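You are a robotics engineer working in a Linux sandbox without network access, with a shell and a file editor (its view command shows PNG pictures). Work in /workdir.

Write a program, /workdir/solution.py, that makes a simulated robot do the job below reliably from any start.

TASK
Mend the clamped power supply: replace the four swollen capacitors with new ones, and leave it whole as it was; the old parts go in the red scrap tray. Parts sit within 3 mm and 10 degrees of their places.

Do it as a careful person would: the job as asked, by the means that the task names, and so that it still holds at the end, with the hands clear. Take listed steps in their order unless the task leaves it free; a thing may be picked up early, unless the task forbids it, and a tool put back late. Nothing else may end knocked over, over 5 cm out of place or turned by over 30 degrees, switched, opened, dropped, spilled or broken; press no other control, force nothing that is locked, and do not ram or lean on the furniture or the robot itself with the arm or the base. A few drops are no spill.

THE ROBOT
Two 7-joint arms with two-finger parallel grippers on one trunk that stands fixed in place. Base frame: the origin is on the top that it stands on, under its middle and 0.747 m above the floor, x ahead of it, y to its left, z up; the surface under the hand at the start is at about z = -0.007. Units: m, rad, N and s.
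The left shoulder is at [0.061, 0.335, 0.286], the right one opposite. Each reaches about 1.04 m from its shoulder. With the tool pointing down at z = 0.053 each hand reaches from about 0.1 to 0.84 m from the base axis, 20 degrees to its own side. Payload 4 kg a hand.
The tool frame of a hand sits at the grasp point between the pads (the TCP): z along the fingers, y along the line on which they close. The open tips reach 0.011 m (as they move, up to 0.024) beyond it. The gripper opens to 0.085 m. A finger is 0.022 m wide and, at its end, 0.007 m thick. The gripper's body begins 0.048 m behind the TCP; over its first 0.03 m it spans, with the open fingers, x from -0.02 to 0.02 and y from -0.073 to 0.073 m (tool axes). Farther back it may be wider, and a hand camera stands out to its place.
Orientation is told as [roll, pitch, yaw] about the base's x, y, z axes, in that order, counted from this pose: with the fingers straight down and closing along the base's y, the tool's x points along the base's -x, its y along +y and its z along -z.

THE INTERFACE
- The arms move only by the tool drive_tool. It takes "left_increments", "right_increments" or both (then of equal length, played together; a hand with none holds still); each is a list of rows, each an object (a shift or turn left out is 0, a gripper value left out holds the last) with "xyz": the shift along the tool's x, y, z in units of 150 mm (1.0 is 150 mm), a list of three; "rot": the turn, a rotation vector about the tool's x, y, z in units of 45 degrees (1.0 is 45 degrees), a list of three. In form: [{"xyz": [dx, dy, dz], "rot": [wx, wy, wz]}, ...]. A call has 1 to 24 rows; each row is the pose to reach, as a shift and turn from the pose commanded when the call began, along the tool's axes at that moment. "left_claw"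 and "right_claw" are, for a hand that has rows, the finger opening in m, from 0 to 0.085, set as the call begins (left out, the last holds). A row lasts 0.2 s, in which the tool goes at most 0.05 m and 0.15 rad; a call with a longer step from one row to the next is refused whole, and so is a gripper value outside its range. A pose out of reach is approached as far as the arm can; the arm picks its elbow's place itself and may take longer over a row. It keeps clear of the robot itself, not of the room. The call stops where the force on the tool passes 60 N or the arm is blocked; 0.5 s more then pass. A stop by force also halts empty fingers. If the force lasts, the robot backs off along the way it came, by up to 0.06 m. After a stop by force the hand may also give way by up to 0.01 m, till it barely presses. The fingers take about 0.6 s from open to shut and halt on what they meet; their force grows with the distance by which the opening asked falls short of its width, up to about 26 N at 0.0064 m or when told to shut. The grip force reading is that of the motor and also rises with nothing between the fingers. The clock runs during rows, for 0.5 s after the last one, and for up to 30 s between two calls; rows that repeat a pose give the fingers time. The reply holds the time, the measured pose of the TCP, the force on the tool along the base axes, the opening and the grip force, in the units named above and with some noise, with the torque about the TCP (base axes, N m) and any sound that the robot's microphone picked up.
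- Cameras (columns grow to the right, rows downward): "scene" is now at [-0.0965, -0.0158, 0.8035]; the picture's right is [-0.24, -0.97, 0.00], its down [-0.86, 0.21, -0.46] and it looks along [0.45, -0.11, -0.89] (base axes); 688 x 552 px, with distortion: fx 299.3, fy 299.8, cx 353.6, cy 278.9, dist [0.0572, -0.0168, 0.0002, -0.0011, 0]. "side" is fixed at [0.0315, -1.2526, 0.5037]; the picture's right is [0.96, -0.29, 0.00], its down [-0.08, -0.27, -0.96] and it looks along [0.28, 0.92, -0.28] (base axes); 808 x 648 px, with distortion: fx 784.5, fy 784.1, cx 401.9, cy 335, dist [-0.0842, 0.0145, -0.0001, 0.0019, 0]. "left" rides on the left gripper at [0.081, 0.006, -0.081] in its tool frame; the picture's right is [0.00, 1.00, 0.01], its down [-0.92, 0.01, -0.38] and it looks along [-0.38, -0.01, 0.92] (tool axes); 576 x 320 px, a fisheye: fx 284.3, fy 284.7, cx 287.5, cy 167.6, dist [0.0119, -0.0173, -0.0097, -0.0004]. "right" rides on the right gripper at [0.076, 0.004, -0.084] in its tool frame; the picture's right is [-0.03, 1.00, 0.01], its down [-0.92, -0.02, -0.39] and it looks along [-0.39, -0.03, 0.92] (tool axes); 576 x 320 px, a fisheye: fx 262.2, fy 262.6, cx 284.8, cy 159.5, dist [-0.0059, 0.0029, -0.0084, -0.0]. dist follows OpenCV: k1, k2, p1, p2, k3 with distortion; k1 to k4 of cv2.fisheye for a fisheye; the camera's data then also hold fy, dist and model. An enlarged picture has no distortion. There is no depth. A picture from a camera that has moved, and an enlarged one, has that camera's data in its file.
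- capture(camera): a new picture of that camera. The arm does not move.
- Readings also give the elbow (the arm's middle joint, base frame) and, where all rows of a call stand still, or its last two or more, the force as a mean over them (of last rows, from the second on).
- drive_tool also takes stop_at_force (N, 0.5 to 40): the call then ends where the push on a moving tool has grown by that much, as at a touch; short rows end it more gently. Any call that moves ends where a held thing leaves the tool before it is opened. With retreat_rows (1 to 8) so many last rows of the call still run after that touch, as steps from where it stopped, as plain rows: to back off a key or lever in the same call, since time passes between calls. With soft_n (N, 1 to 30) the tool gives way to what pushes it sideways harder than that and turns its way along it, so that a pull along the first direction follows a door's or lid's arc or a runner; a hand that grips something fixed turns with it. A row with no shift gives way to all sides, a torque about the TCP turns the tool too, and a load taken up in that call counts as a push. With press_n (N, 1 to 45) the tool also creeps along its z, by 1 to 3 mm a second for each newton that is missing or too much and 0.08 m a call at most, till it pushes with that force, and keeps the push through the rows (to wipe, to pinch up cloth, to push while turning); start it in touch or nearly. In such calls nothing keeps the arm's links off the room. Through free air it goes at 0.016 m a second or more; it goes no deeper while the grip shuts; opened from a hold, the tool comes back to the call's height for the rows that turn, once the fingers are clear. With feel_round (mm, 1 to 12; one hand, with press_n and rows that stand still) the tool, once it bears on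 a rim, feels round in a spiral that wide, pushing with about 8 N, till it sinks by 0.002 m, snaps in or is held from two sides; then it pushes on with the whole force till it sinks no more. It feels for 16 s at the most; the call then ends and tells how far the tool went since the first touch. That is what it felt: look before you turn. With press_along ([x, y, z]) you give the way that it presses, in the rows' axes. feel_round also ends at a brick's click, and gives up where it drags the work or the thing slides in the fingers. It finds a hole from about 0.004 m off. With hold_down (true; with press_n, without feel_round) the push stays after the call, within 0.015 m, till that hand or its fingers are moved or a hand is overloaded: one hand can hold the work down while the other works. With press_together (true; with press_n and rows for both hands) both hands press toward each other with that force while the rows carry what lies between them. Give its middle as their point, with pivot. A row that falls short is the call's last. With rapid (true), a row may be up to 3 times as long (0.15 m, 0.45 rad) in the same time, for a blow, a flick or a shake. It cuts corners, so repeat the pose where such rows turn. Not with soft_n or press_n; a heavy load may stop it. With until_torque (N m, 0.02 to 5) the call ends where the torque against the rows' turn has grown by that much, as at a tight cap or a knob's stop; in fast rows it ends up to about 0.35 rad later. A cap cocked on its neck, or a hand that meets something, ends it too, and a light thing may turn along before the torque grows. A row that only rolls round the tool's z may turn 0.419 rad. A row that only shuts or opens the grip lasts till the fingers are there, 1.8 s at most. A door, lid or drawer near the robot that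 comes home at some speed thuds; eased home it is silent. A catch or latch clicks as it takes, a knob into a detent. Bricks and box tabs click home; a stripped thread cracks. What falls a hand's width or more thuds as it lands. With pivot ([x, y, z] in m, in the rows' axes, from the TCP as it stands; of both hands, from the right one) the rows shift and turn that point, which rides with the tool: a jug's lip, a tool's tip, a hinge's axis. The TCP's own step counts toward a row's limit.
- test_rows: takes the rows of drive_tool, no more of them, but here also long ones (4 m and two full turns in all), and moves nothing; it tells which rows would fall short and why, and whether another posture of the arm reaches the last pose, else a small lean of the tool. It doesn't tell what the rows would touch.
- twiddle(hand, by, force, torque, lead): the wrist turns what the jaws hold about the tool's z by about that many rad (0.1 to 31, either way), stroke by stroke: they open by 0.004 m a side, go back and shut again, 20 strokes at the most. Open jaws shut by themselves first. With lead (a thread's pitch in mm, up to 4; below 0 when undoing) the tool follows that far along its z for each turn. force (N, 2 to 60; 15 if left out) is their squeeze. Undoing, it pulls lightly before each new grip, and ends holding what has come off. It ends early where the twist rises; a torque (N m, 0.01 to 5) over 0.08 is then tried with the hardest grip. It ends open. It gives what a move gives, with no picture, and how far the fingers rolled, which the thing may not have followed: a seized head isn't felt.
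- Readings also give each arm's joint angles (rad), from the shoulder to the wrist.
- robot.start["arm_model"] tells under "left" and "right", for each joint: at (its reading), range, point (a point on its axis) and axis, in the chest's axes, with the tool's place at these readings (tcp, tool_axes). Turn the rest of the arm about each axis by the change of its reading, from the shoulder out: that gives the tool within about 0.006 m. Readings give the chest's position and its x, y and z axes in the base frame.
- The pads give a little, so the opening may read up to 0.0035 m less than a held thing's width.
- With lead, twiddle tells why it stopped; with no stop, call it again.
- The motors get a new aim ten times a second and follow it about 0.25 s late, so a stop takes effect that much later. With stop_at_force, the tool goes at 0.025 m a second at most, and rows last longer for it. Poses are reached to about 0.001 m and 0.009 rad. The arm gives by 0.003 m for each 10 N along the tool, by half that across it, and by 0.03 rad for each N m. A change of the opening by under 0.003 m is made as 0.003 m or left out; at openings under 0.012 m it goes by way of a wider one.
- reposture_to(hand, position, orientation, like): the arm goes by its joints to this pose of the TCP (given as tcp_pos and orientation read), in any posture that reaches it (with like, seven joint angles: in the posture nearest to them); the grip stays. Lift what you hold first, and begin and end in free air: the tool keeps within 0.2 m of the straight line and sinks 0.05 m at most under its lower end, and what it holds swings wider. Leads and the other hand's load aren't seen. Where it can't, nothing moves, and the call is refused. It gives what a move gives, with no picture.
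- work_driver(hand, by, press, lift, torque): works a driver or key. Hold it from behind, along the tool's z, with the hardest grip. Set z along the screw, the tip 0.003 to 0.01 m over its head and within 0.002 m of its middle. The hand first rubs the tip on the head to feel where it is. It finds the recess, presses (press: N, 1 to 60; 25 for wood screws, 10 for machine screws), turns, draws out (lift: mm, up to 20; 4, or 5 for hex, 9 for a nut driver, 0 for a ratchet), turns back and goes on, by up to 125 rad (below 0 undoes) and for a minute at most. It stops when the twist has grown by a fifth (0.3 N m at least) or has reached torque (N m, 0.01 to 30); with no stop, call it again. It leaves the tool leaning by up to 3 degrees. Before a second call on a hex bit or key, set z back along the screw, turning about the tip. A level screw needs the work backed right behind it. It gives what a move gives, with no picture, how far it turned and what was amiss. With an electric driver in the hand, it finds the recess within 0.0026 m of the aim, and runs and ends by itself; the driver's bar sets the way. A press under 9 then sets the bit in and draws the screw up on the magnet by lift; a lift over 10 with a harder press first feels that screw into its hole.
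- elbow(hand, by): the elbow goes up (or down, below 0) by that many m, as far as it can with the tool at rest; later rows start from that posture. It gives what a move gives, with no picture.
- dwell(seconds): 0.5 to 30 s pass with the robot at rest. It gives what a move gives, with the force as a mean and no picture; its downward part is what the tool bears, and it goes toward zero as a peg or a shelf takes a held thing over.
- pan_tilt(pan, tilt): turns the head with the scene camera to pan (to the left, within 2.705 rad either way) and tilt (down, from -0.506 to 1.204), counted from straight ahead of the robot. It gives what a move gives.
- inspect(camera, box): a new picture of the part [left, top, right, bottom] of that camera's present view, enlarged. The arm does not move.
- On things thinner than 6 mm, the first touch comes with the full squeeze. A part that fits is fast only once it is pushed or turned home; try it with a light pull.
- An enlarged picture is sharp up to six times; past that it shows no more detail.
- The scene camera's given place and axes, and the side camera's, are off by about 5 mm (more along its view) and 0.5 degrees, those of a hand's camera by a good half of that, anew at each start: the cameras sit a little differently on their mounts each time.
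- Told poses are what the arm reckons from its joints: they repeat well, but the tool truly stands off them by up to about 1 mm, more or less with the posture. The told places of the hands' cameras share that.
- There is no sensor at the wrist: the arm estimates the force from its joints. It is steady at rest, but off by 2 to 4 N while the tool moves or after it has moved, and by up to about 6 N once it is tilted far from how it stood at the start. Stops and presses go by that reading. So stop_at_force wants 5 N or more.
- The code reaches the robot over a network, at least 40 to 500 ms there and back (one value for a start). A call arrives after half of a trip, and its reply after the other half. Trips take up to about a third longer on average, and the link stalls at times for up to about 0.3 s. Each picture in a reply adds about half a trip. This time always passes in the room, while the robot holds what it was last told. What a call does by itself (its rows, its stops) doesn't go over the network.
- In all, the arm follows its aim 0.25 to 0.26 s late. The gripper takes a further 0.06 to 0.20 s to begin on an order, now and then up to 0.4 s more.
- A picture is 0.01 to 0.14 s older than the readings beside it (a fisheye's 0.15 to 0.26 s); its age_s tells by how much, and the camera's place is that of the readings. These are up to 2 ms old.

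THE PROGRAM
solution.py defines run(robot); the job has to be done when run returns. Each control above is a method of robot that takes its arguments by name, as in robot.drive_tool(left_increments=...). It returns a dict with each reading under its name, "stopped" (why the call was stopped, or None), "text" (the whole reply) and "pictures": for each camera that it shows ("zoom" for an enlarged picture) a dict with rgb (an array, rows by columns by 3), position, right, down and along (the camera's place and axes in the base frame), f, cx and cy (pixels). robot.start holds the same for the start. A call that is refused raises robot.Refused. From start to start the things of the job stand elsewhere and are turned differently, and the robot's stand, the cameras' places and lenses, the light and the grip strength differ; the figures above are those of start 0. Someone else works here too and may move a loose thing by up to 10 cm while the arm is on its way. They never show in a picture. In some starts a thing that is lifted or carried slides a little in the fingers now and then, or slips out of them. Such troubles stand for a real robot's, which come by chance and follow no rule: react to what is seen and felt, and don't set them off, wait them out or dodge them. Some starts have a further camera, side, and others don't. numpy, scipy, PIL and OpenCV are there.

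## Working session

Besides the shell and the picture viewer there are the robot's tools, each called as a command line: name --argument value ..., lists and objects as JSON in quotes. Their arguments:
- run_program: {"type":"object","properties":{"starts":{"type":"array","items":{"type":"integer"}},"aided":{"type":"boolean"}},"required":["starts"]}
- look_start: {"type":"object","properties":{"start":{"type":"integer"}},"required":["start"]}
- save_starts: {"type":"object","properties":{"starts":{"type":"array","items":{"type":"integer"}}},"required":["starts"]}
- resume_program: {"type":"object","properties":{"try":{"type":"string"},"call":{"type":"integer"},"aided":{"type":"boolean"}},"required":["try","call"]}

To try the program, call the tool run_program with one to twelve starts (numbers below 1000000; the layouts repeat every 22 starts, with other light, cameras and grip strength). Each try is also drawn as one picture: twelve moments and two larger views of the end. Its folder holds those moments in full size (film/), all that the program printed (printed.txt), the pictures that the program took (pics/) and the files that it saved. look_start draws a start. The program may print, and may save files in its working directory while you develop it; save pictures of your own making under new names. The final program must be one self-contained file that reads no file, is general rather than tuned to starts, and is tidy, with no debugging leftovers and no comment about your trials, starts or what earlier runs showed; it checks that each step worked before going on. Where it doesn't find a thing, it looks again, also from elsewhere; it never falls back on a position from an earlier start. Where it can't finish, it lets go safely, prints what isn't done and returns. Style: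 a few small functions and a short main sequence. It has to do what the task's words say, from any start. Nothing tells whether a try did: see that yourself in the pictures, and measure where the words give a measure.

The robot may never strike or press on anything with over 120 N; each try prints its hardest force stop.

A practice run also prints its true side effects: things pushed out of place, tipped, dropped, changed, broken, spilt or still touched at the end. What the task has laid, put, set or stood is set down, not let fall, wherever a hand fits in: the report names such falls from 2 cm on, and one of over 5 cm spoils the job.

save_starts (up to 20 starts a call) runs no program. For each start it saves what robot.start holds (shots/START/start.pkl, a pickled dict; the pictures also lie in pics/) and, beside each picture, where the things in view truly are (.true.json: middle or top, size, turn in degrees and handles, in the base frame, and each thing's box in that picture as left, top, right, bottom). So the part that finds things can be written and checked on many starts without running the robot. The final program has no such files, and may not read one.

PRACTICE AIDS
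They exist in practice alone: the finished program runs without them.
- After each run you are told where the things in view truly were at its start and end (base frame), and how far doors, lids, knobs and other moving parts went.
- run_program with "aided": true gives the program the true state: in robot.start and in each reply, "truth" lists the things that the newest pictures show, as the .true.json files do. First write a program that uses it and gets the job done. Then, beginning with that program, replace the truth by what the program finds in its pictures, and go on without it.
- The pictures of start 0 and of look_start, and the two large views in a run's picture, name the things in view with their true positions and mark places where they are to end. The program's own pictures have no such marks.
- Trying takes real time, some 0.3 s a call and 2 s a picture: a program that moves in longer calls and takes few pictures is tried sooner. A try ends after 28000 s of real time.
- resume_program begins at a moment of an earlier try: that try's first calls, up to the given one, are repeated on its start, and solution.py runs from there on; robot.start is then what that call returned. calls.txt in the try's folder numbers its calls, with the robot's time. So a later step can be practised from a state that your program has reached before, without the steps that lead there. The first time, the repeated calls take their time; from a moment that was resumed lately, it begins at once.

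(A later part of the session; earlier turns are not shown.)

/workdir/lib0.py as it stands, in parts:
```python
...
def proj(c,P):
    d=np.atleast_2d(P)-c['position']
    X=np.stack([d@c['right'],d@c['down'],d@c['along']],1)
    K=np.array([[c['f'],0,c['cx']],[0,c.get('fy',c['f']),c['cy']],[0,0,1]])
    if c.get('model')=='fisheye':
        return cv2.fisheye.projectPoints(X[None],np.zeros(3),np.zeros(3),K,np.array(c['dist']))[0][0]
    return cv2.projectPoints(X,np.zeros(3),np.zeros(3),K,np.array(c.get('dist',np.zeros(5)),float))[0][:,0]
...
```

View /workdir/v/a.png

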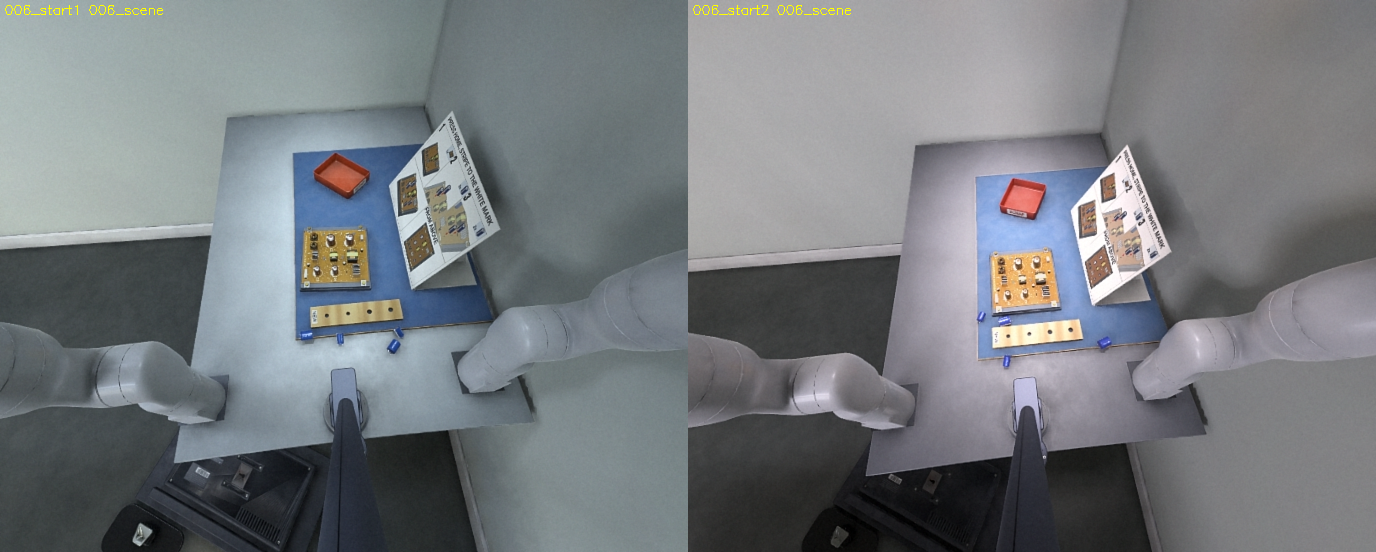

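run_program --starts '[0,1,2,3,4,5,6,7,8,9,10]' --aided true

```text
start 0: the program ran to its end; ended at 20 s after 13 calls; force stops 0; side effects: none; picture: runs/007_start0/film.png
truly, at the start (base frame, m): new capacitor middle [0.476, 0.014, 0.015], turned 108.0 degrees; new capacitor middle [0.264, -0.302, 0.015], turned 77.0 degrees; new capacitor middle [0.47, -0.31, 0.001], turned -63.0 degrees; new capacitor middle [0.558, -0.245, 0.012], turned 155.0 degrees; swollen capacitor middle [0.347, -0.043, 0.041], turned -84.0 degrees; swollen capacitor middle [0.4, -0.037, 0.041], turned -84.0 degrees; swollen capacitor middle [0.32, -0.145, 0.039], turned -84.0 degrees; swollen capacitor middle [0.368, -0.14, 0.039], turned -84.0 degrees; red scrap tray top [0.34, 0.264, 0.008], turned 99.0 degrees; capacitor leaflet middle [0.62, 0.027, 0.127], turned -84.0 degrees; blue job board middle [0.464, 0.058, 0.004], turned -84.0 degrees; red scrap tray middle [0.34, 0.264, 0.022], turned 99.0 degrees; clamped power supply middle [0.362, -0.083, 0.026], turned -84.0 degrees
truly, at the end (base frame, m): new capacitor middle [0.476, 0.014, 0.015], turned 108.0 degrees; new capacitor middle [0.264, -0.302, 0.015], turned 77.0 degrees; new capacitor middle [0.47, -0.31, 0.001], turned -63.0 degrees; new capacitor middle [0.558, -0.245, 0.012], turned 155.0 degrees; swollen capacitor middle [0.347, -0.043, 0.041], turned -84.0 degrees; swollen capacitor middle [0.4, -0.037, 0.041], turned -84.0 degrees; swollen capacitor middle [0.32, -0.145, 0.039], turned -84.0 degrees; swollen capacitor middle [0.368, -0.14, 0.039], turned -84.0 degrees; red scrap tray top [0.34, 0.264, 0.008], turned 99.0 degrees
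dict_keys([]) 9.680230855941772
['new capacitor', 'new capacitor', 'new capacitor', 'new capacitor', 'swollen capacitor', 'swollen capacitor', 'swollen capacitor', 'swollen capacitor', 'red scrap tray']
12.574769258499146
15.532174348831177

start 1: the program ran to its end; ended at 19 s after 13 calls; force stops 0; side effects: none; picture: runs/007_start1/film.png
truly, at the start (base frame, m): new capacitor middle [0.187, 0.089, 0.022], turned 176.0 degrees; new capacitor middle [0.137, -0.134, 0.011], turned 47.0 degrees; new capacitor middle [0.171, 0.0, 0.012], turned -180.0 degrees; new capacitor middle [0.174, -0.157, 0.012], turned -131.0 degrees; swollen capacitor middle [0.466, 0.003, 0.049], turned 176.0 degrees; swollen capacitor middle [0.462, -0.053, 0.049], turned 176.0 degrees; swollen capacitor middle [0.365, 0.049, 0.047], turned 176.0 degrees; swollen capacitor middle [0.361, -0.001, 0.047], turned 176.0 degrees; red scrap tray top [0.754, -0.053, 0.014], turned -44.0 degrees; capacitor leaflet middle [0.499, -0.306, 0.139], turned -180.0 degrees; blue job board middle [0.548, -0.148, 0.01], turned -180.0 degrees; clamped power supply middle [0.421, -0.006, 0.033], turned 176.0 degrees; red scrap tray middle [0.754, -0.053, 0.028], turned -44.0 degrees
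truly, at the end (base frame, m): new capacitor middle [0.187, 0.089, 0.022], turned 176.0 degrees; new capacitor middle [0.137, -0.134, 0.011], turned 47.0 degrees; new capacitor middle [0.171, 0.0, 0.012], turned -180.0 degrees; new capacitor middle [0.174, -0.157, 0.012], turned -131.0 degrees; swollen capacitor middle [0.466, 0.003, 0.049], turned 176.0 degrees; swollen capacitor middle [0.462, -0.053, 0.049], turned 176.0 degrees; swollen capacitor middle [0.365, 0.049, 0.047], turned 176.0 degrees; swollen capacitor middle [0.361, -0.001, 0.047], turned 176.0 degrees; red scrap tray top [0.754, -0.053, 0.014], turned -44.0 degrees
dict_keys([]) 10.221335172653198
['new capacitor', 'new capacitor', 'new capacitor', 'new capacitor', 'swollen capacitor', 'swollen capacitor', 'swollen capacitor', 'swollen capacitor', 'red scrap tray']
13.016857385635376
15.679680824279785

start 2: the program ran to its end; ended at 20 s after 13 calls; force stops 0; side effects: none; picture: runs/007_start2/film.png
truly, at the start (base frame, m): new capacitor middle [0.165, -0.224, 0.024], turned 24.0 degrees; new capacitor middle [0.259, 0.042, 0.024], turned 13.0 degrees; new capacitor middle [0.278, 0.114, 0.02], turned -117.0 degrees; new capacitor middle [0.147, 0.044, 0.016], turned -143.0 degrees; swollen capacitor middle [0.435, -0.009, 0.052], turned -180.0 degrees; swollen capacitor middle [0.436, -0.067, 0.052], turned -180.0 degrees; swollen capacitor middle [0.329, 0.03, 0.049], turned -180.0 degrees; swollen capacitor middle [0.329, -0.022, 0.049], turned -180.0 degrees; red scrap tray top [0.738, -0.05, 0.016], turned -113.0 degrees; capacitor leaflet middle [0.482, -0.307, 0.134], turned -180.0 degrees; blue job board middle [0.53, -0.145, 0.011], turned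 -180.0 degrees; clamped power supply middle [0.391, -0.022, 0.035], turned -180.0 degrees
truly, at the end (base frame, m): new capacitor middle [0.165, -0.224, 0.024], turned 24.0 degrees; new capacitor middle [0.259, 0.042, 0.024], turned 13.0 degrees; new capacitor middle [0.278, 0.114, 0.02], turned -117.0 degrees; new capacitor middle [0.147, 0.044, 0.016], turned -143.0 degrees; swollen capacitor middle [0.435, -0.009, 0.052], turned -180.0 degrees; swollen capacitor middle [0.436, -0.067, 0.052], turned -180.0 degrees; swollen capacitor middle [0.329, 0.03, 0.049], turned -180.0 degrees; swollen capacitor middle [0.329, -0.022, 0.049], turned -180.0 degrees; red scrap tray top [0.738, -0.05, 0.016], turned -113.0 degrees
dict_keys([]) 10.572237491607666
['new capacitor', 'new capacitor', 'new capacitor', 'new capacitor', 'swollen capacitor', 'swollen capacitor', 'swollen capacitor', 'swollen capacitor', 'red scrap tray']
14.000542402267456
17.647971391677856

start 3: the program ran to its end; ended at 20 s after 13 calls; force stops 0; side effects: none; picture: runs/007_start3/film.png
truly, at the start (base frame, m): new capacitor middle [0.327, -0.177, 0.021], turned 101.0 degrees; new capacitor middle [0.158, -0.099, 0.009], turned -169.0 degrees; new capacitor middle [0.389, -0.153, 0.017], turned 129.0 degrees; new capacitor middle [0.178, -0.033, 0.017], turned 93.0 degrees; swollen capacitor middle [0.443, 0.035, 0.047], turned -163.0 degrees; swollen capacitor middle [0.459, -0.018, 0.047], turned -163.0 degrees; swollen capacitor middle [0.334, 0.042, 0.045], turned -163.0 degrees; swollen capacitor middle [0.348, -0.006, 0.045], turned -163.0 degrees; red scrap tray top [0.736, 0.006, 0.012], turned 151.0 degrees; capacitor leaflet middle [0.506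, -0.268, 0.134], turned -176.0 degrees; blue job board middle [0.542, -0.109, 0.009], turned -176.0 degrees; clamped power supply middle [0.405, 0.011, 0.031], turned -163.0 degrees
truly, at the end (base frame, m): new capacitor middle [0.327, -0.177, 0.021], turned 101.0 degrees; new capacitor middle [0.158, -0.099, 0.009], turned -169.0 degrees; new capacitor middle [0.389, -0.153, 0.017], turned 129.0 degrees; new capacitor middle [0.178, -0.033, 0.017], turned 93.0 degrees; swollen capacitor middle [0.443, 0.035, 0.047], turned -163.0 degrees; swollen capacitor middle [0.459, -0.018, 0.047], turned -163.0 degrees; swollen capacitor middle [0.334, 0.042, 0.045], turned -163.0 degrees; swollen capacitor middle [0.348, -0.006, 0.045], turned -163.0 degrees; red scrap tray top [0.736, 0.006, 0.012], turned 151.0 degrees
dict_keys([]) 11.490040302276611
['new capacitor', 'new capacitor', 'new capacitor', 'new capacitor', 'swollen capacitor', 'swollen capacitor', 'swollen capacitor', 'swollen capacitor', 'red scrap tray']
15.379501104354858
19.401895761489868

start 4: the program ran to its end; ended at 19 s after 13 calls; force stops 0; side effects: none; picture: runs/007_start4/film.png
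truly, at the start (base frame, m): new capacitor middle [0.431, -0.139, 0.018], turned -22.0 degrees; new capacitor middle [0.152, -0.184, 0.018], turned 175.0 degrees; new capacitor middle [0.353, -0.418, 0.002], turned -104.0 degrees; new capacitor middle [0.253, -0.027, 0.015], turned 43.0 degrees; swollen capacitor middle [0.28, -0.118, 0.046], turned -94.0 degrees; swollen capacitor middle [0.337, -0.122, 0.046], turned -94.0 degrees; swollen capacitor middle [0.233, -0.221, 0.043], turned -94.0 degrees; swollen capacitor middle [0.284, -0.224, 0.043], turned -94.0 degrees; red scrap tray top [0.341, 0.174, 0.01], turned 95.0 degrees; capacitor leaflet middle [0.58, -0.096, 0.133], turned -94.0 degrees; blue job board middle [0.422, -0.034, 0.006], turned -94.0 degrees; red scrap tray middle [0.341, 0.174, 0.024], turned 95.0 degrees; clamped power supply middle [0.288, -0.163, 0.029], turned -94.0 degrees
truly, at the end (base frame, m): new capacitor middle [0.431, -0.139, 0.018], turned -22.0 degrees; new capacitor middle [0.152, -0.184, 0.018], turned 175.0 degrees; new capacitor middle [0.353, -0.418, 0.002], turned -104.0 degrees; new capacitor middle [0.253, -0.027, 0.015], turned 43.0 degrees; swollen capacitor middle [0.28, -0.118, 0.046], turned -94.0 degrees; swollen capacitor middle [0.337, -0.122, 0.046], turned -94.0 degrees; swollen capacitor middle [0.233, -0.221, 0.043], turned -94.0 degrees; swollen capacitor middle [0.284, -0.224, 0.043], turned -94.0 degrees; red scrap tray top [0.341, 0.174, 0.01], turned 95.0 degrees
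dict_keys([]) 10.170306921005249
['new capacitor', 'new capacitor', 'new capacitor', 'new capacitor', 'swollen capacitor', 'swollen capacitor', 'swollen capacitor', 'swollen capacitor', 'red scrap tray']
13.486901760101318
16.77037501335144

start 5: the program ran to its end; ended at 22 s after 13 calls; force stops 0; side effects: none; picture: runs/007_start5/film.png
truly, at the start (base frame, m): new capacitor middle [0.197, 0.116, 0.016], turned -120.0 degrees; new capacitor middle [0.467, -0.142, 0.016], turned -136.0 degrees; new capacitor middle [0.176, 0.01, 0.013], turned 28.0 degrees; new capacitor middle [0.331, 0.132, 0.013], turned -101.0 degrees; swollen capacitor middle [0.452, 0.01, 0.044], turned -177.0 degrees; swollen capacitor middle [0.455, -0.048, 0.044], turned -177.0 degrees; swollen capacitor middle [0.343, 0.044, 0.042], turned -177.0 degrees; swollen capacitor middle [0.346, -0.008, 0.042], turned -177.0 degrees; red scrap tray top [0.774, 0.009, 0.008], turned -157.0 degrees; capacitor leaflet middle [0.505, -0.283, 0.13], turned -177.0 degrees; clamped power supply middle [0.408, -0.005, 0.027], turned -177.0 degrees; blue job board middle [0.546, -0.118, 0.004], turned -177.0 degrees; red scrap tray middle [0.774, 0.009, 0.022], turned -157.0 degrees
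truly, at the end (base frame, m): new capacitor middle [0.197, 0.116, 0.016], turned -120.0 degrees; new capacitor middle [0.467, -0.142, 0.016], turned -136.0 degrees; new capacitor middle [0.176, 0.01, 0.013], turned 28.0 degrees; new capacitor middle [0.331, 0.132, 0.013], turned -101.0 degrees; swollen capacitor middle [0.452, 0.01, 0.044], turned -177.0 degrees; swollen capacitor middle [0.455, -0.048, 0.044], turned -177.0 degrees; swollen capacitor middle [0.343, 0.044, 0.042], turned -177.0 degrees; swollen capacitor middle [0.346, -0.008, 0.042], turned -177.0 degrees; red scrap tray top [0.774, 0.009, 0.008], turned -157.0 degrees
dict_keys([]) 10.831781148910522
['new capacitor', 'new capacitor', 'new capacitor', 'new capacitor', 'swollen capacitor', 'swollen capacitor', 'swollen capacitor', 'swollen capacitor', 'red scrap tray']
15.024521350860596
19.214502573013306

start 6: the program ran to its end; ended at 21 s after 13 calls; force stops 0; side effects: none; picture: runs/007_start6/film.png
truly, at the start (base frame, m): new capacitor middle [0.13, 0.142, 0.007], turned -20.0 degrees; new capacitor middle [0.176, -0.071, 0.007], turned 97.0 degrees; new capacitor middle [0.365, 0.111, 0.004], turned 6.0 degrees; new capacitor middle [0.301, 0.108, 0.004], turned 24.0 degrees; swollen capacitor middle [0.469, -0.049, 0.044], turned 174.0 degrees; swollen capacitor middle [0.463, -0.103, 0.044], turned 174.0 degrees; swollen capacitor middle [0.375, -0.001, 0.042], turned 174.0 degrees; swollen capacitor middle [0.37, -0.049, 0.042], turned 174.0 degrees; red scrap tray top [0.735, -0.089, 0.01], turned 168.0 degrees; capacitor leaflet middle [0.485, -0.323, 0.13], turned 177.0 degrees; clamped power supply middle [0.427, -0.056, 0.029], turned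 174.0 degrees; blue job board middle [0.539, -0.174, 0.007], turned 177.0 degrees
truly, at the end (base frame, m): new capacitor middle [0.13, 0.142, 0.007], turned -20.0 degrees; new capacitor middle [0.176, -0.071, 0.007], turned 97.0 degrees; new capacitor middle [0.365, 0.111, 0.004], turned 6.0 degrees; new capacitor middle [0.301, 0.108, 0.004], turned 24.0 degrees; swollen capacitor middle [0.469, -0.049, 0.044], turned 174.0 degrees; swollen capacitor middle [0.463, -0.103, 0.044], turned 174.0 degrees; swollen capacitor middle [0.375, -0.001, 0.042], turned 174.0 degrees; swollen capacitor middle [0.37, -0.049, 0.042], turned 174.0 degrees; red scrap tray top [0.735, -0.089, 0.01], turned 168.0 degrees
dict_keys([]) 10.446463108062744
['new capacitor', 'new capacitor', 'new capacitor', 'new capacitor', 'swollen capacitor', 'swollen capacitor', 'swollen capacitor', 'swollen capacitor', 'red scrap tray']
13.633744955062866
16.61490035057068

start 7: the program ran to its end; ended at 21 s after 13 calls; force stops 0; side effects: none; picture: runs/007_start7/film.png
truly, at the start (base frame, m): new capacitor middle [0.405, -0.155, 0.015], turned 10.0 degrees; new capacitor middle [0.364, 0.144, 0.015], turned -86.0 degrees; new capacitor middle [0.365, -0.154, 0.011], turned -62.0 degrees; new capacitor middle [0.289, 0.209, -0.001], turned 94.0 degrees; swollen capacitor middle [0.432, 0.014, 0.042], turned -169.0 degrees; swollen capacitor middle [0.443, -0.042, 0.042], turned -169.0 degrees; swollen capacitor middle [0.321, 0.032, 0.04], turned -169.0 degrees; swollen capacitor middle [0.331, -0.018, 0.04], turned -169.0 degrees; red scrap tray top [0.75, 0.017, 0.006], turned -5.0 degrees; capacitor leaflet middle [0.521, -0.274, 0.133], turned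 -175.0 degrees; clamped power supply middle [0.391, -0.006, 0.026], turned -169.0 degrees; blue job board middle [0.556, -0.109, 0.002], turned -175.0 degrees; red scrap tray middle [0.75, 0.017, 0.019], turned -5.0 degrees
truly, at the end (base frame, m): new capacitor middle [0.405, -0.155, 0.015], turned 10.0 degrees; new capacitor middle [0.364, 0.144, 0.015], turned -86.0 degrees; new capacitor middle [0.365, -0.154, 0.011], turned -62.0 degrees; new capacitor middle [0.289, 0.209, -0.001], turned 94.0 degrees; swollen capacitor middle [0.432, 0.014, 0.042], turned -169.0 degrees; swollen capacitor middle [0.443, -0.042, 0.042], turned -169.0 degrees; swollen capacitor middle [0.321, 0.032, 0.04], turned -169.0 degrees; swollen capacitor middle [0.331, -0.018, 0.04], turned -169.0 degrees; red scrap tray top [0.75, 0.017, 0.006], turned -5.0 degrees
dict_keys([]) 10.860675573348999
['new capacitor', 'new capacitor', 'new capacitor', 'new capacitor', 'swollen capacitor', 'swollen capacitor', 'swollen capacitor', 'swollen capacitor', 'red scrap tray']
14.403157949447632
17.61953616142273

start 8: the program ran to its end; ended at 21 s after 13 calls; force stops 0; side effects: none; picture: runs/007_start8/film.png
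truly, at the start (base frame, m): new capacitor middle [0.14, 0.016, 0.009], turned -108.0 degrees; new capacitor middle [0.172, 0.174, 0.009], turned -58.0 degrees; new capacitor middle [0.253, -0.18, 0.017], turned -63.0 degrees; new capacitor middle [0.378, -0.168, 0.017], turned 21.0 degrees; swollen capacitor middle [0.432, -0.003, 0.046], turned 178.0 degrees; swollen capacitor middle [0.431, -0.057, 0.046], turned 178.0 degrees; swollen capacitor middle [0.334, 0.037, 0.044], turned 178.0 degrees; swollen capacitor middle [0.333, -0.011, 0.044], turned 178.0 degrees; red scrap tray top [0.705, -0.035, 0.013], turned -84.0 degrees; capacitor leaflet middle [0.488, -0.289, 0.136], turned -179.0 degrees; blue job board middle [0.531, -0.136, 0.008], turned -179.0 degrees; clamped power supply middle [0.39, -0.013, 0.031], turned 178.0 degrees; red scrap tray middle [0.705, -0.035, 0.026], turned -84.0 degrees
truly, at the end (base frame, m): new capacitor middle [0.14, 0.016, 0.009], turned -108.0 degrees; new capacitor middle [0.172, 0.174, 0.009], turned -58.0 degrees; new capacitor middle [0.253, -0.18, 0.017], turned -63.0 degrees; new capacitor middle [0.378, -0.168, 0.017], turned 21.0 degrees; swollen capacitor middle [0.432, -0.003, 0.046], turned 178.0 degrees; swollen capacitor middle [0.431, -0.057, 0.046], turned 178.0 degrees; swollen capacitor middle [0.334, 0.037, 0.044], turned 178.0 degrees; swollen capacitor middle [0.333, -0.011, 0.044], turned 178.0 degrees; red scrap tray top [0.705, -0.035, 0.013], turned -84.0 degrees
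dict_keys([]) 10.588091135025024
['new capacitor', 'new capacitor', 'new capacitor', 'new capacitor', 'swollen capacitor', 'swollen capacitor', 'swollen capacitor', 'swollen capacitor', 'red scrap tray']
13.64638066291809
16.738646507263184

start 9: the program ran to its end; ended at 20 s after 13 calls; force stops 0; side effects: none; picture: runs/007_start9/film.png
truly, at the start (base frame, m): new capacitor middle [0.168, 0.14, 0.011], turned -17.0 degrees; new capacitor middle [0.239, 0.15, 0.011], turned 72.0 degrees; new capacitor middle [0.342, -0.136, 0.019], turned 155.0 degrees; new capacitor middle [0.118, 0.085, 0.007], turned -142.0 degrees; swollen capacitor middle [0.413, 0.001, 0.048], turned -177.0 degrees; swollen capacitor middle [0.416, -0.053, 0.048], turned -177.0 degrees; swollen capacitor middle [0.311, 0.033, 0.046], turned -177.0 degrees; swollen capacitor middle [0.313, -0.016, 0.046], turned -177.0 degrees; red scrap tray top [0.687, -0.022, 0.014], turned 86.0 degrees; capacitor leaflet middle [0.469, -0.278, 0.142], turned -177.0 degrees; blue job board middle [0.508, -0.123, 0.01], turned -177.0 degrees; clamped power supply middle [0.371, -0.013, 0.033], turned -177.0 degrees; red scrap tray middle [0.687, -0.022, 0.029], turned 86.0 degrees
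truly, at the end (base frame, m): new capacitor middle [0.168, 0.14, 0.011], turned -17.0 degrees; new capacitor middle [0.239, 0.15, 0.011], turned 72.0 degrees; new capacitor middle [0.342, -0.136, 0.019], turned 155.0 degrees; new capacitor middle [0.118, 0.085, 0.007], turned -142.0 degrees; swollen capacitor middle [0.413, 0.001, 0.048], turned -177.0 degrees; swollen capacitor middle [0.416, -0.053, 0.048], turned -177.0 degrees; swollen capacitor middle [0.311, 0.033, 0.046], turned -177.0 degrees; swollen capacitor middle [0.313, -0.016, 0.046], turned -177.0 degrees; red scrap tray top [0.687, -0.022, 0.014], turned 86.0 degrees
dict_keys([]) 11.16949725151062
['new capacitor', 'new capacitor', 'new capacitor', 'new capacitor', 'swollen capacitor', 'swollen capacitor', 'swollen capacitor', 'swollen capacitor', 'red scrap tray']
15.15232539176941
18.539804935455322

start 10: the program ran to its end; ended at 25 s after 13 calls; force stops 0; side effects: none; picture: runs/007_start10/film.png
truly, at the start (base frame, m): new capacitor middle [0.237, -0.313, 0.022], turned 167.0 degrees; new capacitor middle [0.511, -0.158, 0.022], turned 109.0 degrees; new capacitor middle [0.222, -0.205, 0.019], turned 171.0 degrees; new capacitor middle [0.256, -0.271, 0.019], turned -17.0 degrees; swollen capacitor middle [0.343, -0.064, 0.049], turned -86.0 degrees; swollen capacitor middle [0.399, -0.06, 0.049], turned -86.0 degrees; swollen capacitor middle [0.312, -0.169, 0.047], turned -86.0 degrees; swollen capacitor middle [0.361, -0.165, 0.047], turned -86.0 degrees; red scrap tray top [0.334, 0.237, 0.014], turned -84.0 degrees; capacitor leaflet middle [0.628, -0.001, 0.136], turned -86.0 degrees; blue job board middle [0.468, 0.036, 0.01], turned -86.0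 degrees; clamped power supply middle [0.357, -0.106, 0.033], turned -86.0 degrees; red scrap tray middle [0.334, 0.237, 0.028], turned -84.0 degrees
truly, at the end (base frame, m): new capacitor middle [0.237, -0.313, 0.022], turned 167.0 degrees; new capacitor middle [0.511, -0.158, 0.022], turned 109.0 degrees; new capacitor middle [0.222, -0.205, 0.019], turned 171.0 degrees; new capacitor middle [0.256, -0.271, 0.019], turned -17.0 degrees; swollen capacitor middle [0.343, -0.064, 0.049], turned -86.0 degrees; swollen capacitor middle [0.399, -0.06, 0.049], turned -86.0 degrees; swollen capacitor middle [0.312, -0.169, 0.047], turned -86.0 degrees; swollen capacitor middle [0.361, -0.165, 0.047], turned -86.0 degrees; red scrap tray top [0.334, 0.237, 0.014], turned -84.0 degrees
dict_keys([]) 10.371547222137451
['new capacitor', 'new capacitor', 'new capacitor', 'new capacitor', 'swollen capacitor', 'swollen capacitor', 'swollen capacitor', 'swollen capacitor', 'red scrap tray']
14.83402705192566
19.441341400146484
```

run_program --starts '[11,12,13,14,15,16,17,18,19,20,43]' --aided true

```text
start 11: the program ran to its end; ended at 22 s after 13 calls; force stops 0; side effects: none; picture: runs/008_start11/film.png
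truly, at the start (base frame, m): new capacitor middle [0.502, -0.068, 0.019], turned -149.0 degrees; new capacitor middle [0.505, -0.153, 0.019], turned 83.0 degrees; new capacitor middle [0.478, -0.011, 0.016], turned 81.0 degrees; new capacitor middle [0.544, -0.321, 0.004], turned -168.0 degrees; swollen capacitor middle [0.341, -0.043, 0.045], turned -86.0 degrees; swollen capacitor middle [0.395, -0.038, 0.045], turned -86.0 degrees; swollen capacitor middle [0.312, -0.144, 0.042], turned -86.0 degrees; swollen capacitor middle [0.36, -0.14, 0.042], turned -86.0 degrees; red scrap tray top [0.332, 0.248, 0.011], turned 95.0 degrees; capacitor leaflet middle [0.615, 0.021, 0.133], turned -86.0 degrees; blue job board middle [0.461, 0.055, 0.007], turned -86.0 degrees; clamped power supply middle [0.356, -0.083, 0.029], turned -86.0 degrees; red scrap tray middle [0.332, 0.248, 0.025], turned 95.0 degrees
truly, at the end (base frame, m): new capacitor middle [0.502, -0.068, 0.019], turned -149.0 degrees; new capacitor middle [0.505, -0.153, 0.019], turned 83.0 degrees; new capacitor middle [0.478, -0.011, 0.016], turned 81.0 degrees; new capacitor middle [0.544, -0.321, 0.004], turned -168.0 degrees; swollen capacitor middle [0.341, -0.043, 0.045], turned -86.0 degrees; swollen capacitor middle [0.395, -0.038, 0.045], turned -86.0 degrees; swollen capacitor middle [0.312, -0.144, 0.042], turned -86.0 degrees; swollen capacitor middle [0.36, -0.14, 0.042], turned -86.0 degrees; red scrap tray top [0.332, 0.248, 0.011], turned 95.0 degrees
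dict_keys([]) 11.433173656463623
['new capacitor', 'new capacitor', 'new capacitor', 'new capacitor', 'swollen capacitor', 'swollen capacitor', 'swollen capacitor', 'swollen capacitor', 'red scrap tray']
16.231318950653076
22.53323221206665

start 12: the program ran to its end; ended at 20 s after 13 calls; force stops 0; side effects: none; picture: runs/008_start12/film.png
truly, at the start (base frame, m): new capacitor middle [0.164, -0.271, 0.017], turned -28.0 degrees; new capacitor middle [0.452, -0.181, 0.017], turned -22.0 degrees; new capacitor middle [0.171, -0.355, 0.013], turned 112.0 degrees; new capacitor middle [0.23, -0.387, 0.002], turned -138.0 degrees; swollen capacitor middle [0.294, -0.087, 0.044], turned -92.0 degrees; swollen capacitor middle [0.35, -0.089, 0.044], turned -92.0 degrees; swollen capacitor middle [0.252, -0.189, 0.041], turned -92.0 degrees; swollen capacitor middle [0.302, -0.19, 0.041], turned -92.0 degrees; red scrap tray top [0.339, 0.209, 0.009], turned 84.0 degrees; blue job board middle [0.432, -0.01, 0.005], turned -92.0 degrees; capacitor leaflet middle [0.588, -0.064, 0.129], turned -92.0 degrees; clamped power supply middle [0.304, -0.131, 0.028], turned -92.0 degrees; red scrap tray middle [0.339, 0.209, 0.021], turned 84.0 degrees
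truly, at the end (base frame, m): new capacitor middle [0.164, -0.271, 0.017], turned -28.0 degrees; new capacitor middle [0.452, -0.181, 0.017], turned -22.0 degrees; new capacitor middle [0.171, -0.355, 0.013], turned 112.0 degrees; new capacitor middle [0.23, -0.387, 0.002], turned -138.0 degrees; swollen capacitor middle [0.294, -0.087, 0.044], turned -92.0 degrees; swollen capacitor middle [0.35, -0.089, 0.044], turned -92.0 degrees; swollen capacitor middle [0.252, -0.189, 0.041], turned -92.0 degrees; swollen capacitor middle [0.302, -0.19, 0.041], turned -92.0 degrees; red scrap tray top [0.339, 0.209, 0.009], turned 84.0 degrees
dict_keys([]) 13.258349180221558
['new capacitor', 'new capacitor', 'new capacitor', 'new capacitor', 'swollen capacitor', 'swollen capacitor', 'swollen capacitor', 'swollen capacitor', 'red scrap tray']
17.403452396392822
22.24808669090271

start 13: the program ran to its end; ended at 24 s after 13 calls; force stops 0; side effects: none; picture: runs/008_start13/film.png
truly, at the start (base frame, m): new capacitor middle [0.225, -0.383, 0.009], turned -101.0 degrees; new capacitor middle [0.385, -0.37, 0.009], turned 179.0 degrees; new capacitor middle [0.181, -0.151, 0.017], turned 71.0 degrees; new capacitor middle [0.308, -0.291, 0.033], turned 65.0 degrees; swollen capacitor middle [0.307, -0.091, 0.048], turned -86.0 degrees; swollen capacitor middle [0.362, -0.087, 0.048], turned -86.0 degrees; swollen capacitor middle [0.276, -0.196, 0.045], turned -86.0 degrees; swollen capacitor middle [0.326, -0.192, 0.045], turned -86.0 degrees; red scrap tray top [0.312, 0.229, 0.013], turned 99.0 degrees; capacitor leaflet middle [0.592, -0.04, 0.134], turned -90.0 degrees; blue job board middle [0.435, 0.009, 0.009], turned -90.0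 degrees; clamped power supply middle [0.321, -0.133, 0.032], turned -86.0 degrees
truly, at the end (base frame, m): new capacitor middle [0.225, -0.383, 0.009], turned -101.0 degrees; new capacitor middle [0.385, -0.37, 0.009], turned 179.0 degrees; new capacitor middle [0.181, -0.151, 0.017], turned 71.0 degrees; new capacitor middle [0.308, -0.291, 0.033], turned 65.0 degrees; swollen capacitor middle [0.307, -0.091, 0.048], turned -86.0 degrees; swollen capacitor middle [0.362, -0.087, 0.048], turned -86.0 degrees; swollen capacitor middle [0.276, -0.196, 0.045], turned -86.0 degrees; swollen capacitor middle [0.326, -0.192, 0.045], turned -86.0 degrees; red scrap tray top [0.312, 0.229, 0.013], turned 99.0 degrees
dict_keys([]) 13.235083818435669
['new capacitor', 'new capacitor', 'new capacitor', 'new capacitor', 'swollen capacitor', 'swollen capacitor', 'swollen capacitor', 'swollen capacitor', 'red scrap tray']
19.160353660583496
24.07681179046631

start 14: the program ran to its end; ended at 17 s after 13 calls; force stops 0; side effects: none; picture: runs/008_start14/film.png
truly, at the start (base frame, m): new capacitor middle [0.477, -0.286, 0.015], turned 96.0 degrees; new capacitor middle [0.501, -0.16, 0.015], turned 136.0 degrees; new capacitor middle [0.518, -0.107, 0.011], turned 38.0 degrees; new capacitor middle [0.56, -0.261, 0.011], turned 51.0 degrees; swollen capacitor middle [0.334, -0.038, 0.043], turned -85.0 degrees; swollen capacitor middle [0.391, -0.033, 0.043], turned -85.0 degrees; swollen capacitor middle [0.304, -0.148, 0.04], turned -85.0 degrees; swollen capacitor middle [0.356, -0.143, 0.04], turned -85.0 degrees; red scrap tray top [0.34, 0.292, 0.006], turned 110.0 degrees; capacitor leaflet middle [0.631, 0.046, 0.134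], turned -85.0 degrees; blue job board middle [0.464, 0.08, 0.002], turned -85.0 degrees; clamped power supply middle [0.35, -0.082, 0.026], turned -85.0 degrees
truly, at the end (base frame, m): new capacitor middle [0.477, -0.286, 0.015], turned 96.0 degrees; new capacitor middle [0.501, -0.16, 0.015], turned 136.0 degrees; new capacitor middle [0.518, -0.107, 0.011], turned 38.0 degrees; new capacitor middle [0.56, -0.261, 0.011], turned 51.0 degrees; swollen capacitor middle [0.334, -0.038, 0.043], turned -85.0 degrees; swollen capacitor middle [0.391, -0.033, 0.043], turned -85.0 degrees; swollen capacitor middle [0.304, -0.148, 0.04], turned -85.0 degrees; swollen capacitor middle [0.356, -0.143, 0.04], turned -85.0 degrees; red scrap tray top [0.34, 0.292, 0.006], turned 110.0 degrees
dict_keys([]) 12.57060956954956
['new capacitor', 'new capacitor', 'new capacitor', 'new capacitor', 'swollen capacitor', 'swollen capacitor', 'swollen capacitor', 'swollen capacitor', 'red scrap tray']
16.018012762069702
19.87333035469055

start 15: the program ran to its end; ended at 17 s after 13 calls; force stops 0; side effects: none; picture: runs/008_start15/film.png
truly, at the start (base frame, m): new capacitor middle [0.201, -0.244, 0.018], turned 106.0 degrees; new capacitor middle [0.213, -0.315, 0.018], turned -117.0 degrees; new capacitor middle [0.312, -0.332, 0.021], turned -96.0 degrees; new capacitor middle [0.487, -0.137, 0.014], turned -23.0 degrees; swollen capacitor middle [0.336, -0.082, 0.045], turned -90.0 degrees; swollen capacitor middle [0.392, -0.082, 0.045], turned -90.0 degrees; swollen capacitor middle [0.298, -0.186, 0.042], turned -90.0 degrees; swollen capacitor middle [0.348, -0.185, 0.042], turned -90.0 degrees; red scrap tray top [0.356,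 0.238, 0.01], turned 89.0 degrees; capacitor leaflet middle [0.62, -0.029, 0.13], turned -90.0 degrees; blue job board middle [0.462, 0.018, 0.006], turned -90.0 degrees; clamped power supply middle [0.348, -0.125, 0.029], turned -90.0 degrees; red scrap tray middle [0.356, 0.238, 0.024], turned 89.0 degrees
truly, at the end (base frame, m): new capacitor middle [0.201, -0.244, 0.018], turned 106.0 degrees; new capacitor middle [0.213, -0.315, 0.018], turned -117.0 degrees; new capacitor middle [0.312, -0.332, 0.021], turned -96.0 degrees; new capacitor middle [0.487, -0.137, 0.014], turned -23.0 degrees; swollen capacitor middle [0.336, -0.082, 0.045], turned -90.0 degrees; swollen capacitor middle [0.392, -0.082, 0.045], turned -90.0 degrees; swollen capacitor middle [0.298, -0.186, 0.042], turned -90.0 degrees; swollen capacitor middle [0.348, -0.185, 0.042], turned -90.0 degrees; red scrap tray top [0.356, 0.238, 0.01], turned 89.0 degrees
dict_keys([]) 10.372587442398071
['new capacitor', 'new capacitor', 'new capacitor', 'new capacitor', 'swollen capacitor', 'swollen capacitor', 'swollen capacitor', 'swollen capacitor', 'red scrap tray']
13.02799367904663
15.498485803604126

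start 16: the program ran to its end; ended at 22 s after 13 calls; force stops 0; side effects: none; picture: runs/008_start16/film.png
truly, at the start (base frame, m): new capacitor middle [0.502, -0.089, 0.016], turned -68.0 degrees; new capacitor middle [0.307, -0.379, 0.011], turned -71.0 degrees; new capacitor middle [0.149, -0.226, 0.009], turned 27.0 degrees; new capacitor middle [0.205, -0.164, 0.013], turned -177.0 degrees; swollen capacitor middle [0.34, -0.076, 0.044], turned -90.0 degrees; swollen capacitor middle [0.398, -0.076, 0.044], turned -90.0 degrees; swollen capacitor middle [0.301, -0.183, 0.042], turned -90.0 degrees; swollen capacitor middle [0.352, -0.183, 0.042], turned -90.0 degrees; red scrap tray top [0.359, 0.242, 0.007], turned 94.0 degrees; clamped power supply middle [0.352, -0.121, 0.027], turned -90.0 degrees; blue job board middle [0.476, 0.02, 0.004], turned -90.0 degrees; capacitor leaflet middle [0.64, -0.029, 0.134], turned -90.0 degrees; red scrap tray middle [0.359, 0.242, 0.02], turned 94.0 degrees
truly, at the end (base frame, m): new capacitor middle [0.502, -0.089, 0.016], turned -68.0 degrees; new capacitor middle [0.307, -0.379, 0.011], turned -71.0 degrees; new capacitor middle [0.149, -0.226, 0.009], turned 27.0 degrees; new capacitor middle [0.205, -0.164, 0.013], turned -177.0 degrees; swollen capacitor middle [0.34, -0.076, 0.044], turned -90.0 degrees; swollen capacitor middle [0.398, -0.076, 0.044], turned -90.0 degrees; swollen capacitor middle [0.301, -0.183, 0.042], turned -90.0 degrees; swollen capacitor middle [0.352, -0.183, 0.042], turned -90.0 degrees; red scrap tray top [0.359, 0.242, 0.007], turned 94.0 degrees
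dict_keys([]) 13.944892168045044
['new capacitor', 'new capacitor', 'new capacitor', 'new capacitor', 'swollen capacitor', 'swollen capacitor', 'swollen capacitor', 'swollen capacitor', 'red scrap tray']
18.350982427597046
23.20428156852722

start 17: the program ran to its end; ended at 22 s after 13 calls; force stops 0; side effects: none; picture: runs/008_start17/film.png
truly, at the start (base frame, m): new capacitor middle [0.464, -0.211, 0.014], turned 151.0 degrees; new capacitor middle [0.432, -0.395, 0.002], turned -93.0 degrees; new capacitor middle [0.509, -0.411, -0.001], turned -146.0 degrees; new capacitor middle [0.34, -0.396, -0.001], turned 179.0 degrees; swollen capacitor middle [0.32, -0.105, 0.041], turned -93.0 degrees; swollen capacitor middle [0.376, -0.108, 0.041], turned -93.0 degrees; swollen capacitor middle [0.276, -0.207, 0.039], turned -93.0 degrees; swollen capacitor middle [0.326, -0.209, 0.039], turned -93.0 degrees; red scrap tray top [0.368, 0.184, 0.005], turned 80.0 degrees; capacitor leaflet middle [0.613, -0.076, 0.127], turned -93.0 degrees; blue job board middle [0.457, -0.02, 0.002], turned -93.0 degrees; red scrap tray middle [0.368, 0.184, 0.018], turned 80.0 degrees; clamped power supply middle [0.329, -0.149, 0.025], turned -93.0 degrees
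truly, at the end (base frame, m): new capacitor middle [0.464, -0.211, 0.014], turned 151.0 degrees; new capacitor middle [0.432, -0.395, 0.002], turned -93.0 degrees; new capacitor middle [0.509, -0.411, -0.001], turned -146.0 degrees; new capacitor middle [0.34, -0.396, -0.001], turned 179.0 degrees; swollen capacitor middle [0.32, -0.105, 0.041], turned -93.0 degrees; swollen capacitor middle [0.376, -0.108, 0.041], turned -93.0 degrees; swollen capacitor middle [0.276, -0.207, 0.039], turned -93.0 degrees; swollen capacitor middle [0.326, -0.209, 0.039], turned -93.0 degrees; red scrap tray top [0.368, 0.184, 0.005], turned 80.0 degrees
dict_keys([]) 10.832910776138306
['new capacitor', 'new capacitor', 'new capacitor', 'new capacitor', 'swollen capacitor', 'swollen capacitor', 'swollen capacitor', 'swollen capacitor', 'red scrap tray']
14.480043649673462
18.01678466796875

start 18: the program ran to its end; ended at 21 s after 13 calls; force stops 0; side effects: none; picture: runs/008_start18/film.png
truly, at the start (base frame, m): new capacitor middle [0.205, -0.186, 0.022], turned -106.0 degrees; new capacitor middle [0.125, 0.005, 0.011], turned 57.0 degrees; new capacitor middle [0.183, 0.134, 0.007], turned -46.0 degrees; new capacitor middle [0.245, -0.081, 0.019], turned -6.0 degrees; swollen capacitor middle [0.409, -0.02, 0.049], turned -170.0 degrees; swollen capacitor middle [0.419, -0.074, 0.049], turned -170.0 degrees; swollen capacitor middle [0.302, -0.001, 0.046], turned -170.0 degrees; swollen capacitor middle [0.311, -0.05, 0.046], turned -170.0 degrees; red scrap tray top [0.729, -0.033, 0.014], turned -130.0 degrees; capacitor leaflet middle [0.46, -0.302, 0.138], turned 180.0 degrees; clamped power supply middle [0.369, -0.039, 0.033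], turned -170.0 degrees; blue job board middle [0.508, -0.146, 0.01], turned 180.0 degrees; red scrap tray middle [0.729, -0.033, 0.029], turned -130.0 degrees
truly, at the end (base frame, m): new capacitor middle [0.205, -0.186, 0.022], turned -106.0 degrees; new capacitor middle [0.125, 0.005, 0.011], turned 57.0 degrees; new capacitor middle [0.183, 0.134, 0.007], turned -46.0 degrees; new capacitor middle [0.245, -0.081, 0.019], turned -6.0 degrees; swollen capacitor middle [0.409, -0.02, 0.049], turned -170.0 degrees; swollen capacitor middle [0.419, -0.074, 0.049], turned -170.0 degrees; swollen capacitor middle [0.302, -0.001, 0.046], turned -170.0 degrees; swollen capacitor middle [0.311, -0.05, 0.046], turned -170.0 degrees; red scrap tray top [0.729, -0.033, 0.014], turned -130.0 degrees
dict_keys([]) 11.996410608291626
['new capacitor', 'new capacitor', 'new capacitor', 'new capacitor', 'swollen capacitor', 'swollen capacitor', 'swollen capacitor', 'swollen capacitor', 'red scrap tray']
17.12636661529541
22.255626916885376

start 19: the program ran to its end; ended at 20 s after 13 calls; force stops 0; side effects: none; picture: runs/008_start19/film.png
truly, at the start (base frame, m): new capacitor middle [0.299, -0.402, 0.011], turned -88.0 degrees; new capacitor middle [0.475, -0.205, 0.017], turned 94.0 degrees; new capacitor middle [0.503, -0.301, 0.013], turned -176.0 degrees; new capacitor middle [0.356, -0.51, 0.002], turned -78.0 degrees; swollen capacitor middle [0.342, -0.111, 0.044], turned -101.0 degrees; swollen capacitor middle [0.397, -0.121, 0.044], turned -101.0 degrees; swollen capacitor middle [0.286, -0.205, 0.041], turned -101.0 degrees; swollen capacitor middle [0.335, -0.214, 0.041], turned -101.0 degrees; red scrap tray top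 [0.373, 0.178, 0.009], turned 85.0 degrees; capacitor leaflet middle [0.614, -0.082, 0.129], turned -93.0 degrees; blue job board middle [0.46, -0.028, 0.005], turned -93.0 degrees; clamped power supply middle [0.346, -0.155, 0.028], turned -101.0 degrees; red scrap tray middle [0.373, 0.178, 0.022], turned 85.0 degrees
truly, at the end (base frame, m): new capacitor middle [0.299, -0.402, 0.011], turned -88.0 degrees; new capacitor middle [0.475, -0.205, 0.017], turned 94.0 degrees; new capacitor middle [0.503, -0.301, 0.013], turned -176.0 degrees; new capacitor middle [0.356, -0.51, 0.002], turned -78.0 degrees; swollen capacitor middle [0.342, -0.111, 0.044], turned -101.0 degrees; swollen capacitor middle [0.397, -0.121, 0.044], turned -101.0 degrees; swollen capacitor middle [0.286, -0.205, 0.041], turned -101.0 degrees; swollen capacitor middle [0.335, -0.214, 0.041], turned -101.0 degrees; red scrap tray top [0.373, 0.178, 0.009], turned 85.0 degrees
dict_keys([]) 10.416150569915771
['new capacitor', 'new capacitor', 'new capacitor', 'new capacitor', 'swollen capacitor', 'swollen capacitor', 'swollen capacitor', 'swollen capacitor', 'red scrap tray']
14.190693855285645
19.416831493377686

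start 20: the program ran to its end; ended at 17 s after 13 calls; force stops 0; side effects: none; picture: runs/008_start20/film.png
truly, at the start (base frame, m): new capacitor middle [0.494, -0.193, 0.018], turned 42.0 degrees; new capacitor middle [0.317, -0.34, 0.018], turned -89.0 degrees; new capacitor middle [0.234, -0.304, 0.014], turned 1.0 degrees; new capacitor middle [0.41, -0.338, 0.014], turned -48.0 degrees; swollen capacitor middle [0.353, -0.063, 0.045], turned -96.0 degrees; swollen capacitor middle [0.41, -0.07, 0.045], turned -96.0 degrees; swollen capacitor middle [0.302, -0.165, 0.043], turned -96.0 degrees; swollen capacitor middle [0.354, -0.17, 0.043], turned -96.0 degrees; red scrap tray top [0.357, 0.241, 0.009], turned 101.0 degrees; capacitor leaflet middle [0.628, -0.019, 0.134], turned -89.0 degrees; blue job board middle [0.464, 0.027, 0.005], turned -89.0 degrees; clamped power supply middle [0.36, -0.109, 0.029], turned -96.0 degrees; red scrap tray middle [0.357, 0.241, 0.023], turned 101.0 degrees
truly, at the end (base frame, m): new capacitor middle [0.494, -0.193, 0.018], turned 42.0 degrees; new capacitor middle [0.317, -0.34, 0.018], turned -89.0 degrees; new capacitor middle [0.234, -0.304, 0.014], turned 1.0 degrees; new capacitor middle [0.41, -0.338, 0.014], turned -48.0 degrees; swollen capacitor middle [0.353, -0.063, 0.045], turned -96.0 degrees; swollen capacitor middle [0.41, -0.07, 0.045], turned -96.0 degrees; swollen capacitor middle [0.302, -0.165, 0.043], turned -96.0 degrees; swollen capacitor middle [0.354, -0.17, 0.043], turned -96.0 degrees; red scrap tray top [0.357, 0.241, 0.009], turned 101.0 degrees
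dict_keys([]) 10.2021803855896
['new capacitor', 'new capacitor', 'new capacitor', 'new capacitor', 'swollen capacitor', 'swollen capacitor', 'swollen capacitor', 'swollen capacitor', 'red scrap tray']
14.458410739898682
19.057319164276123

start 43: the program ran to its end; ended at 24 s after 13 calls; force stops 0; side effects: none; picture: runs/008_start43/film.png
truly, at the start (base frame, m): new capacitor middle [0.264, -0.167, 0.017], turned 10.0 degrees; new capacitor middle [0.269, 0.097, 0.017], turned -74.0 degrees; new capacitor middle [0.072, -0.14, 0.002], turned 153.0 degrees; new capacitor middle [0.12, -0.074, 0.002], turned -22.0 degrees; swollen capacitor middle [0.425, -0.026, 0.044], turned 179.0 degrees; swollen capacitor middle [0.423, -0.082, 0.044], turned 179.0 degrees; swollen capacitor middle [0.322, 0.016, 0.042], turned 179.0 degrees; swollen capacitor middle [0.32, -0.035, 0.042], turned 179.0 degrees; red scrap tray top [0.703, -0.052, 0.009], turned 57.0 degrees; capacitor leaflet middle [0.448, -0.325, 0.13], turned 178.0 degrees; blue job board middle [0.503, -0.17, 0.005], turned 178.0 degrees; clamped power supply middle [0.381, -0.036, 0.028], turned 179.0 degrees; red scrap tray middle [0.703, -0.052, 0.022], turned 57.0 degrees
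truly, at the end (base frame, m): new capacitor middle [0.264, -0.167, 0.017], turned 10.0 degrees; new capacitor middle [0.269, 0.097, 0.017], turned -74.0 degrees; new capacitor middle [0.072, -0.14, 0.002], turned 153.0 degrees; new capacitor middle [0.12, -0.074, 0.002], turned -22.0 degrees; swollen capacitor middle [0.425, -0.026, 0.044], turned 179.0 degrees; swollen capacitor middle [0.423, -0.082, 0.044], turned 179.0 degrees; swollen capacitor middle [0.322, 0.016, 0.042], turned 179.0 degrees; swollen capacitor middle [0.32, -0.035, 0.042], turned 179.0 degrees; red scrap tray top [0.703, -0.052, 0.009], turned 57.0 degrees
dict_keys([]) 15.441915512084961
['new capacitor', 'new capacitor', 'new capacitor', 'new capacitor', 'swollen capacitor', 'swollen capacitor', 'swollen capacitor', 'swollen capacitor', 'red scrap tray']
19.414178371429443
23.19059181213379
```

```bash
cd /workdir; df -h . | tail -1; mkdir -p data; for i in $(seq 0 20) 43; do cp runs/00[78]_start$i/survey.pkl data/survey$((i%22)).pkl; done
python3 - <<'E'
import pickle,cv2,numpy as np
from lib0 import *
ims=[]
for i in range(22):
    d=pickle.load(open(f'data/survey{i}.pkl','rb'))
    for t,z in zip([t for t in d['truth'] if t['name'].startswith('new')],d['caps']):
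        u,v=proj(z,np.array(t['centre']))[0]
        h=int(z['f']*.04/np.linalg.norm(z['position']-t['centre']))
        im=cv2.resize(cv2.getRectSubPix(z['rgb'],(2*h,2*h),(u,v)),(160,160),interpolation=cv2.INTER_CUBIC)[...,::-1].copy()
        cv2.putText(im,str(i),(2,12),0,.45,(0,255,255),1)
        ims.append(im)
ims+=[ims[0]*0]*8
cv2.imwrite('v/a.png',np.vstack([np.hstack(ims[i:i+12]) for i in range(0,96,12)]))
E
```

```text
/dev/vda        252G  2.1G   80G   3% /
```

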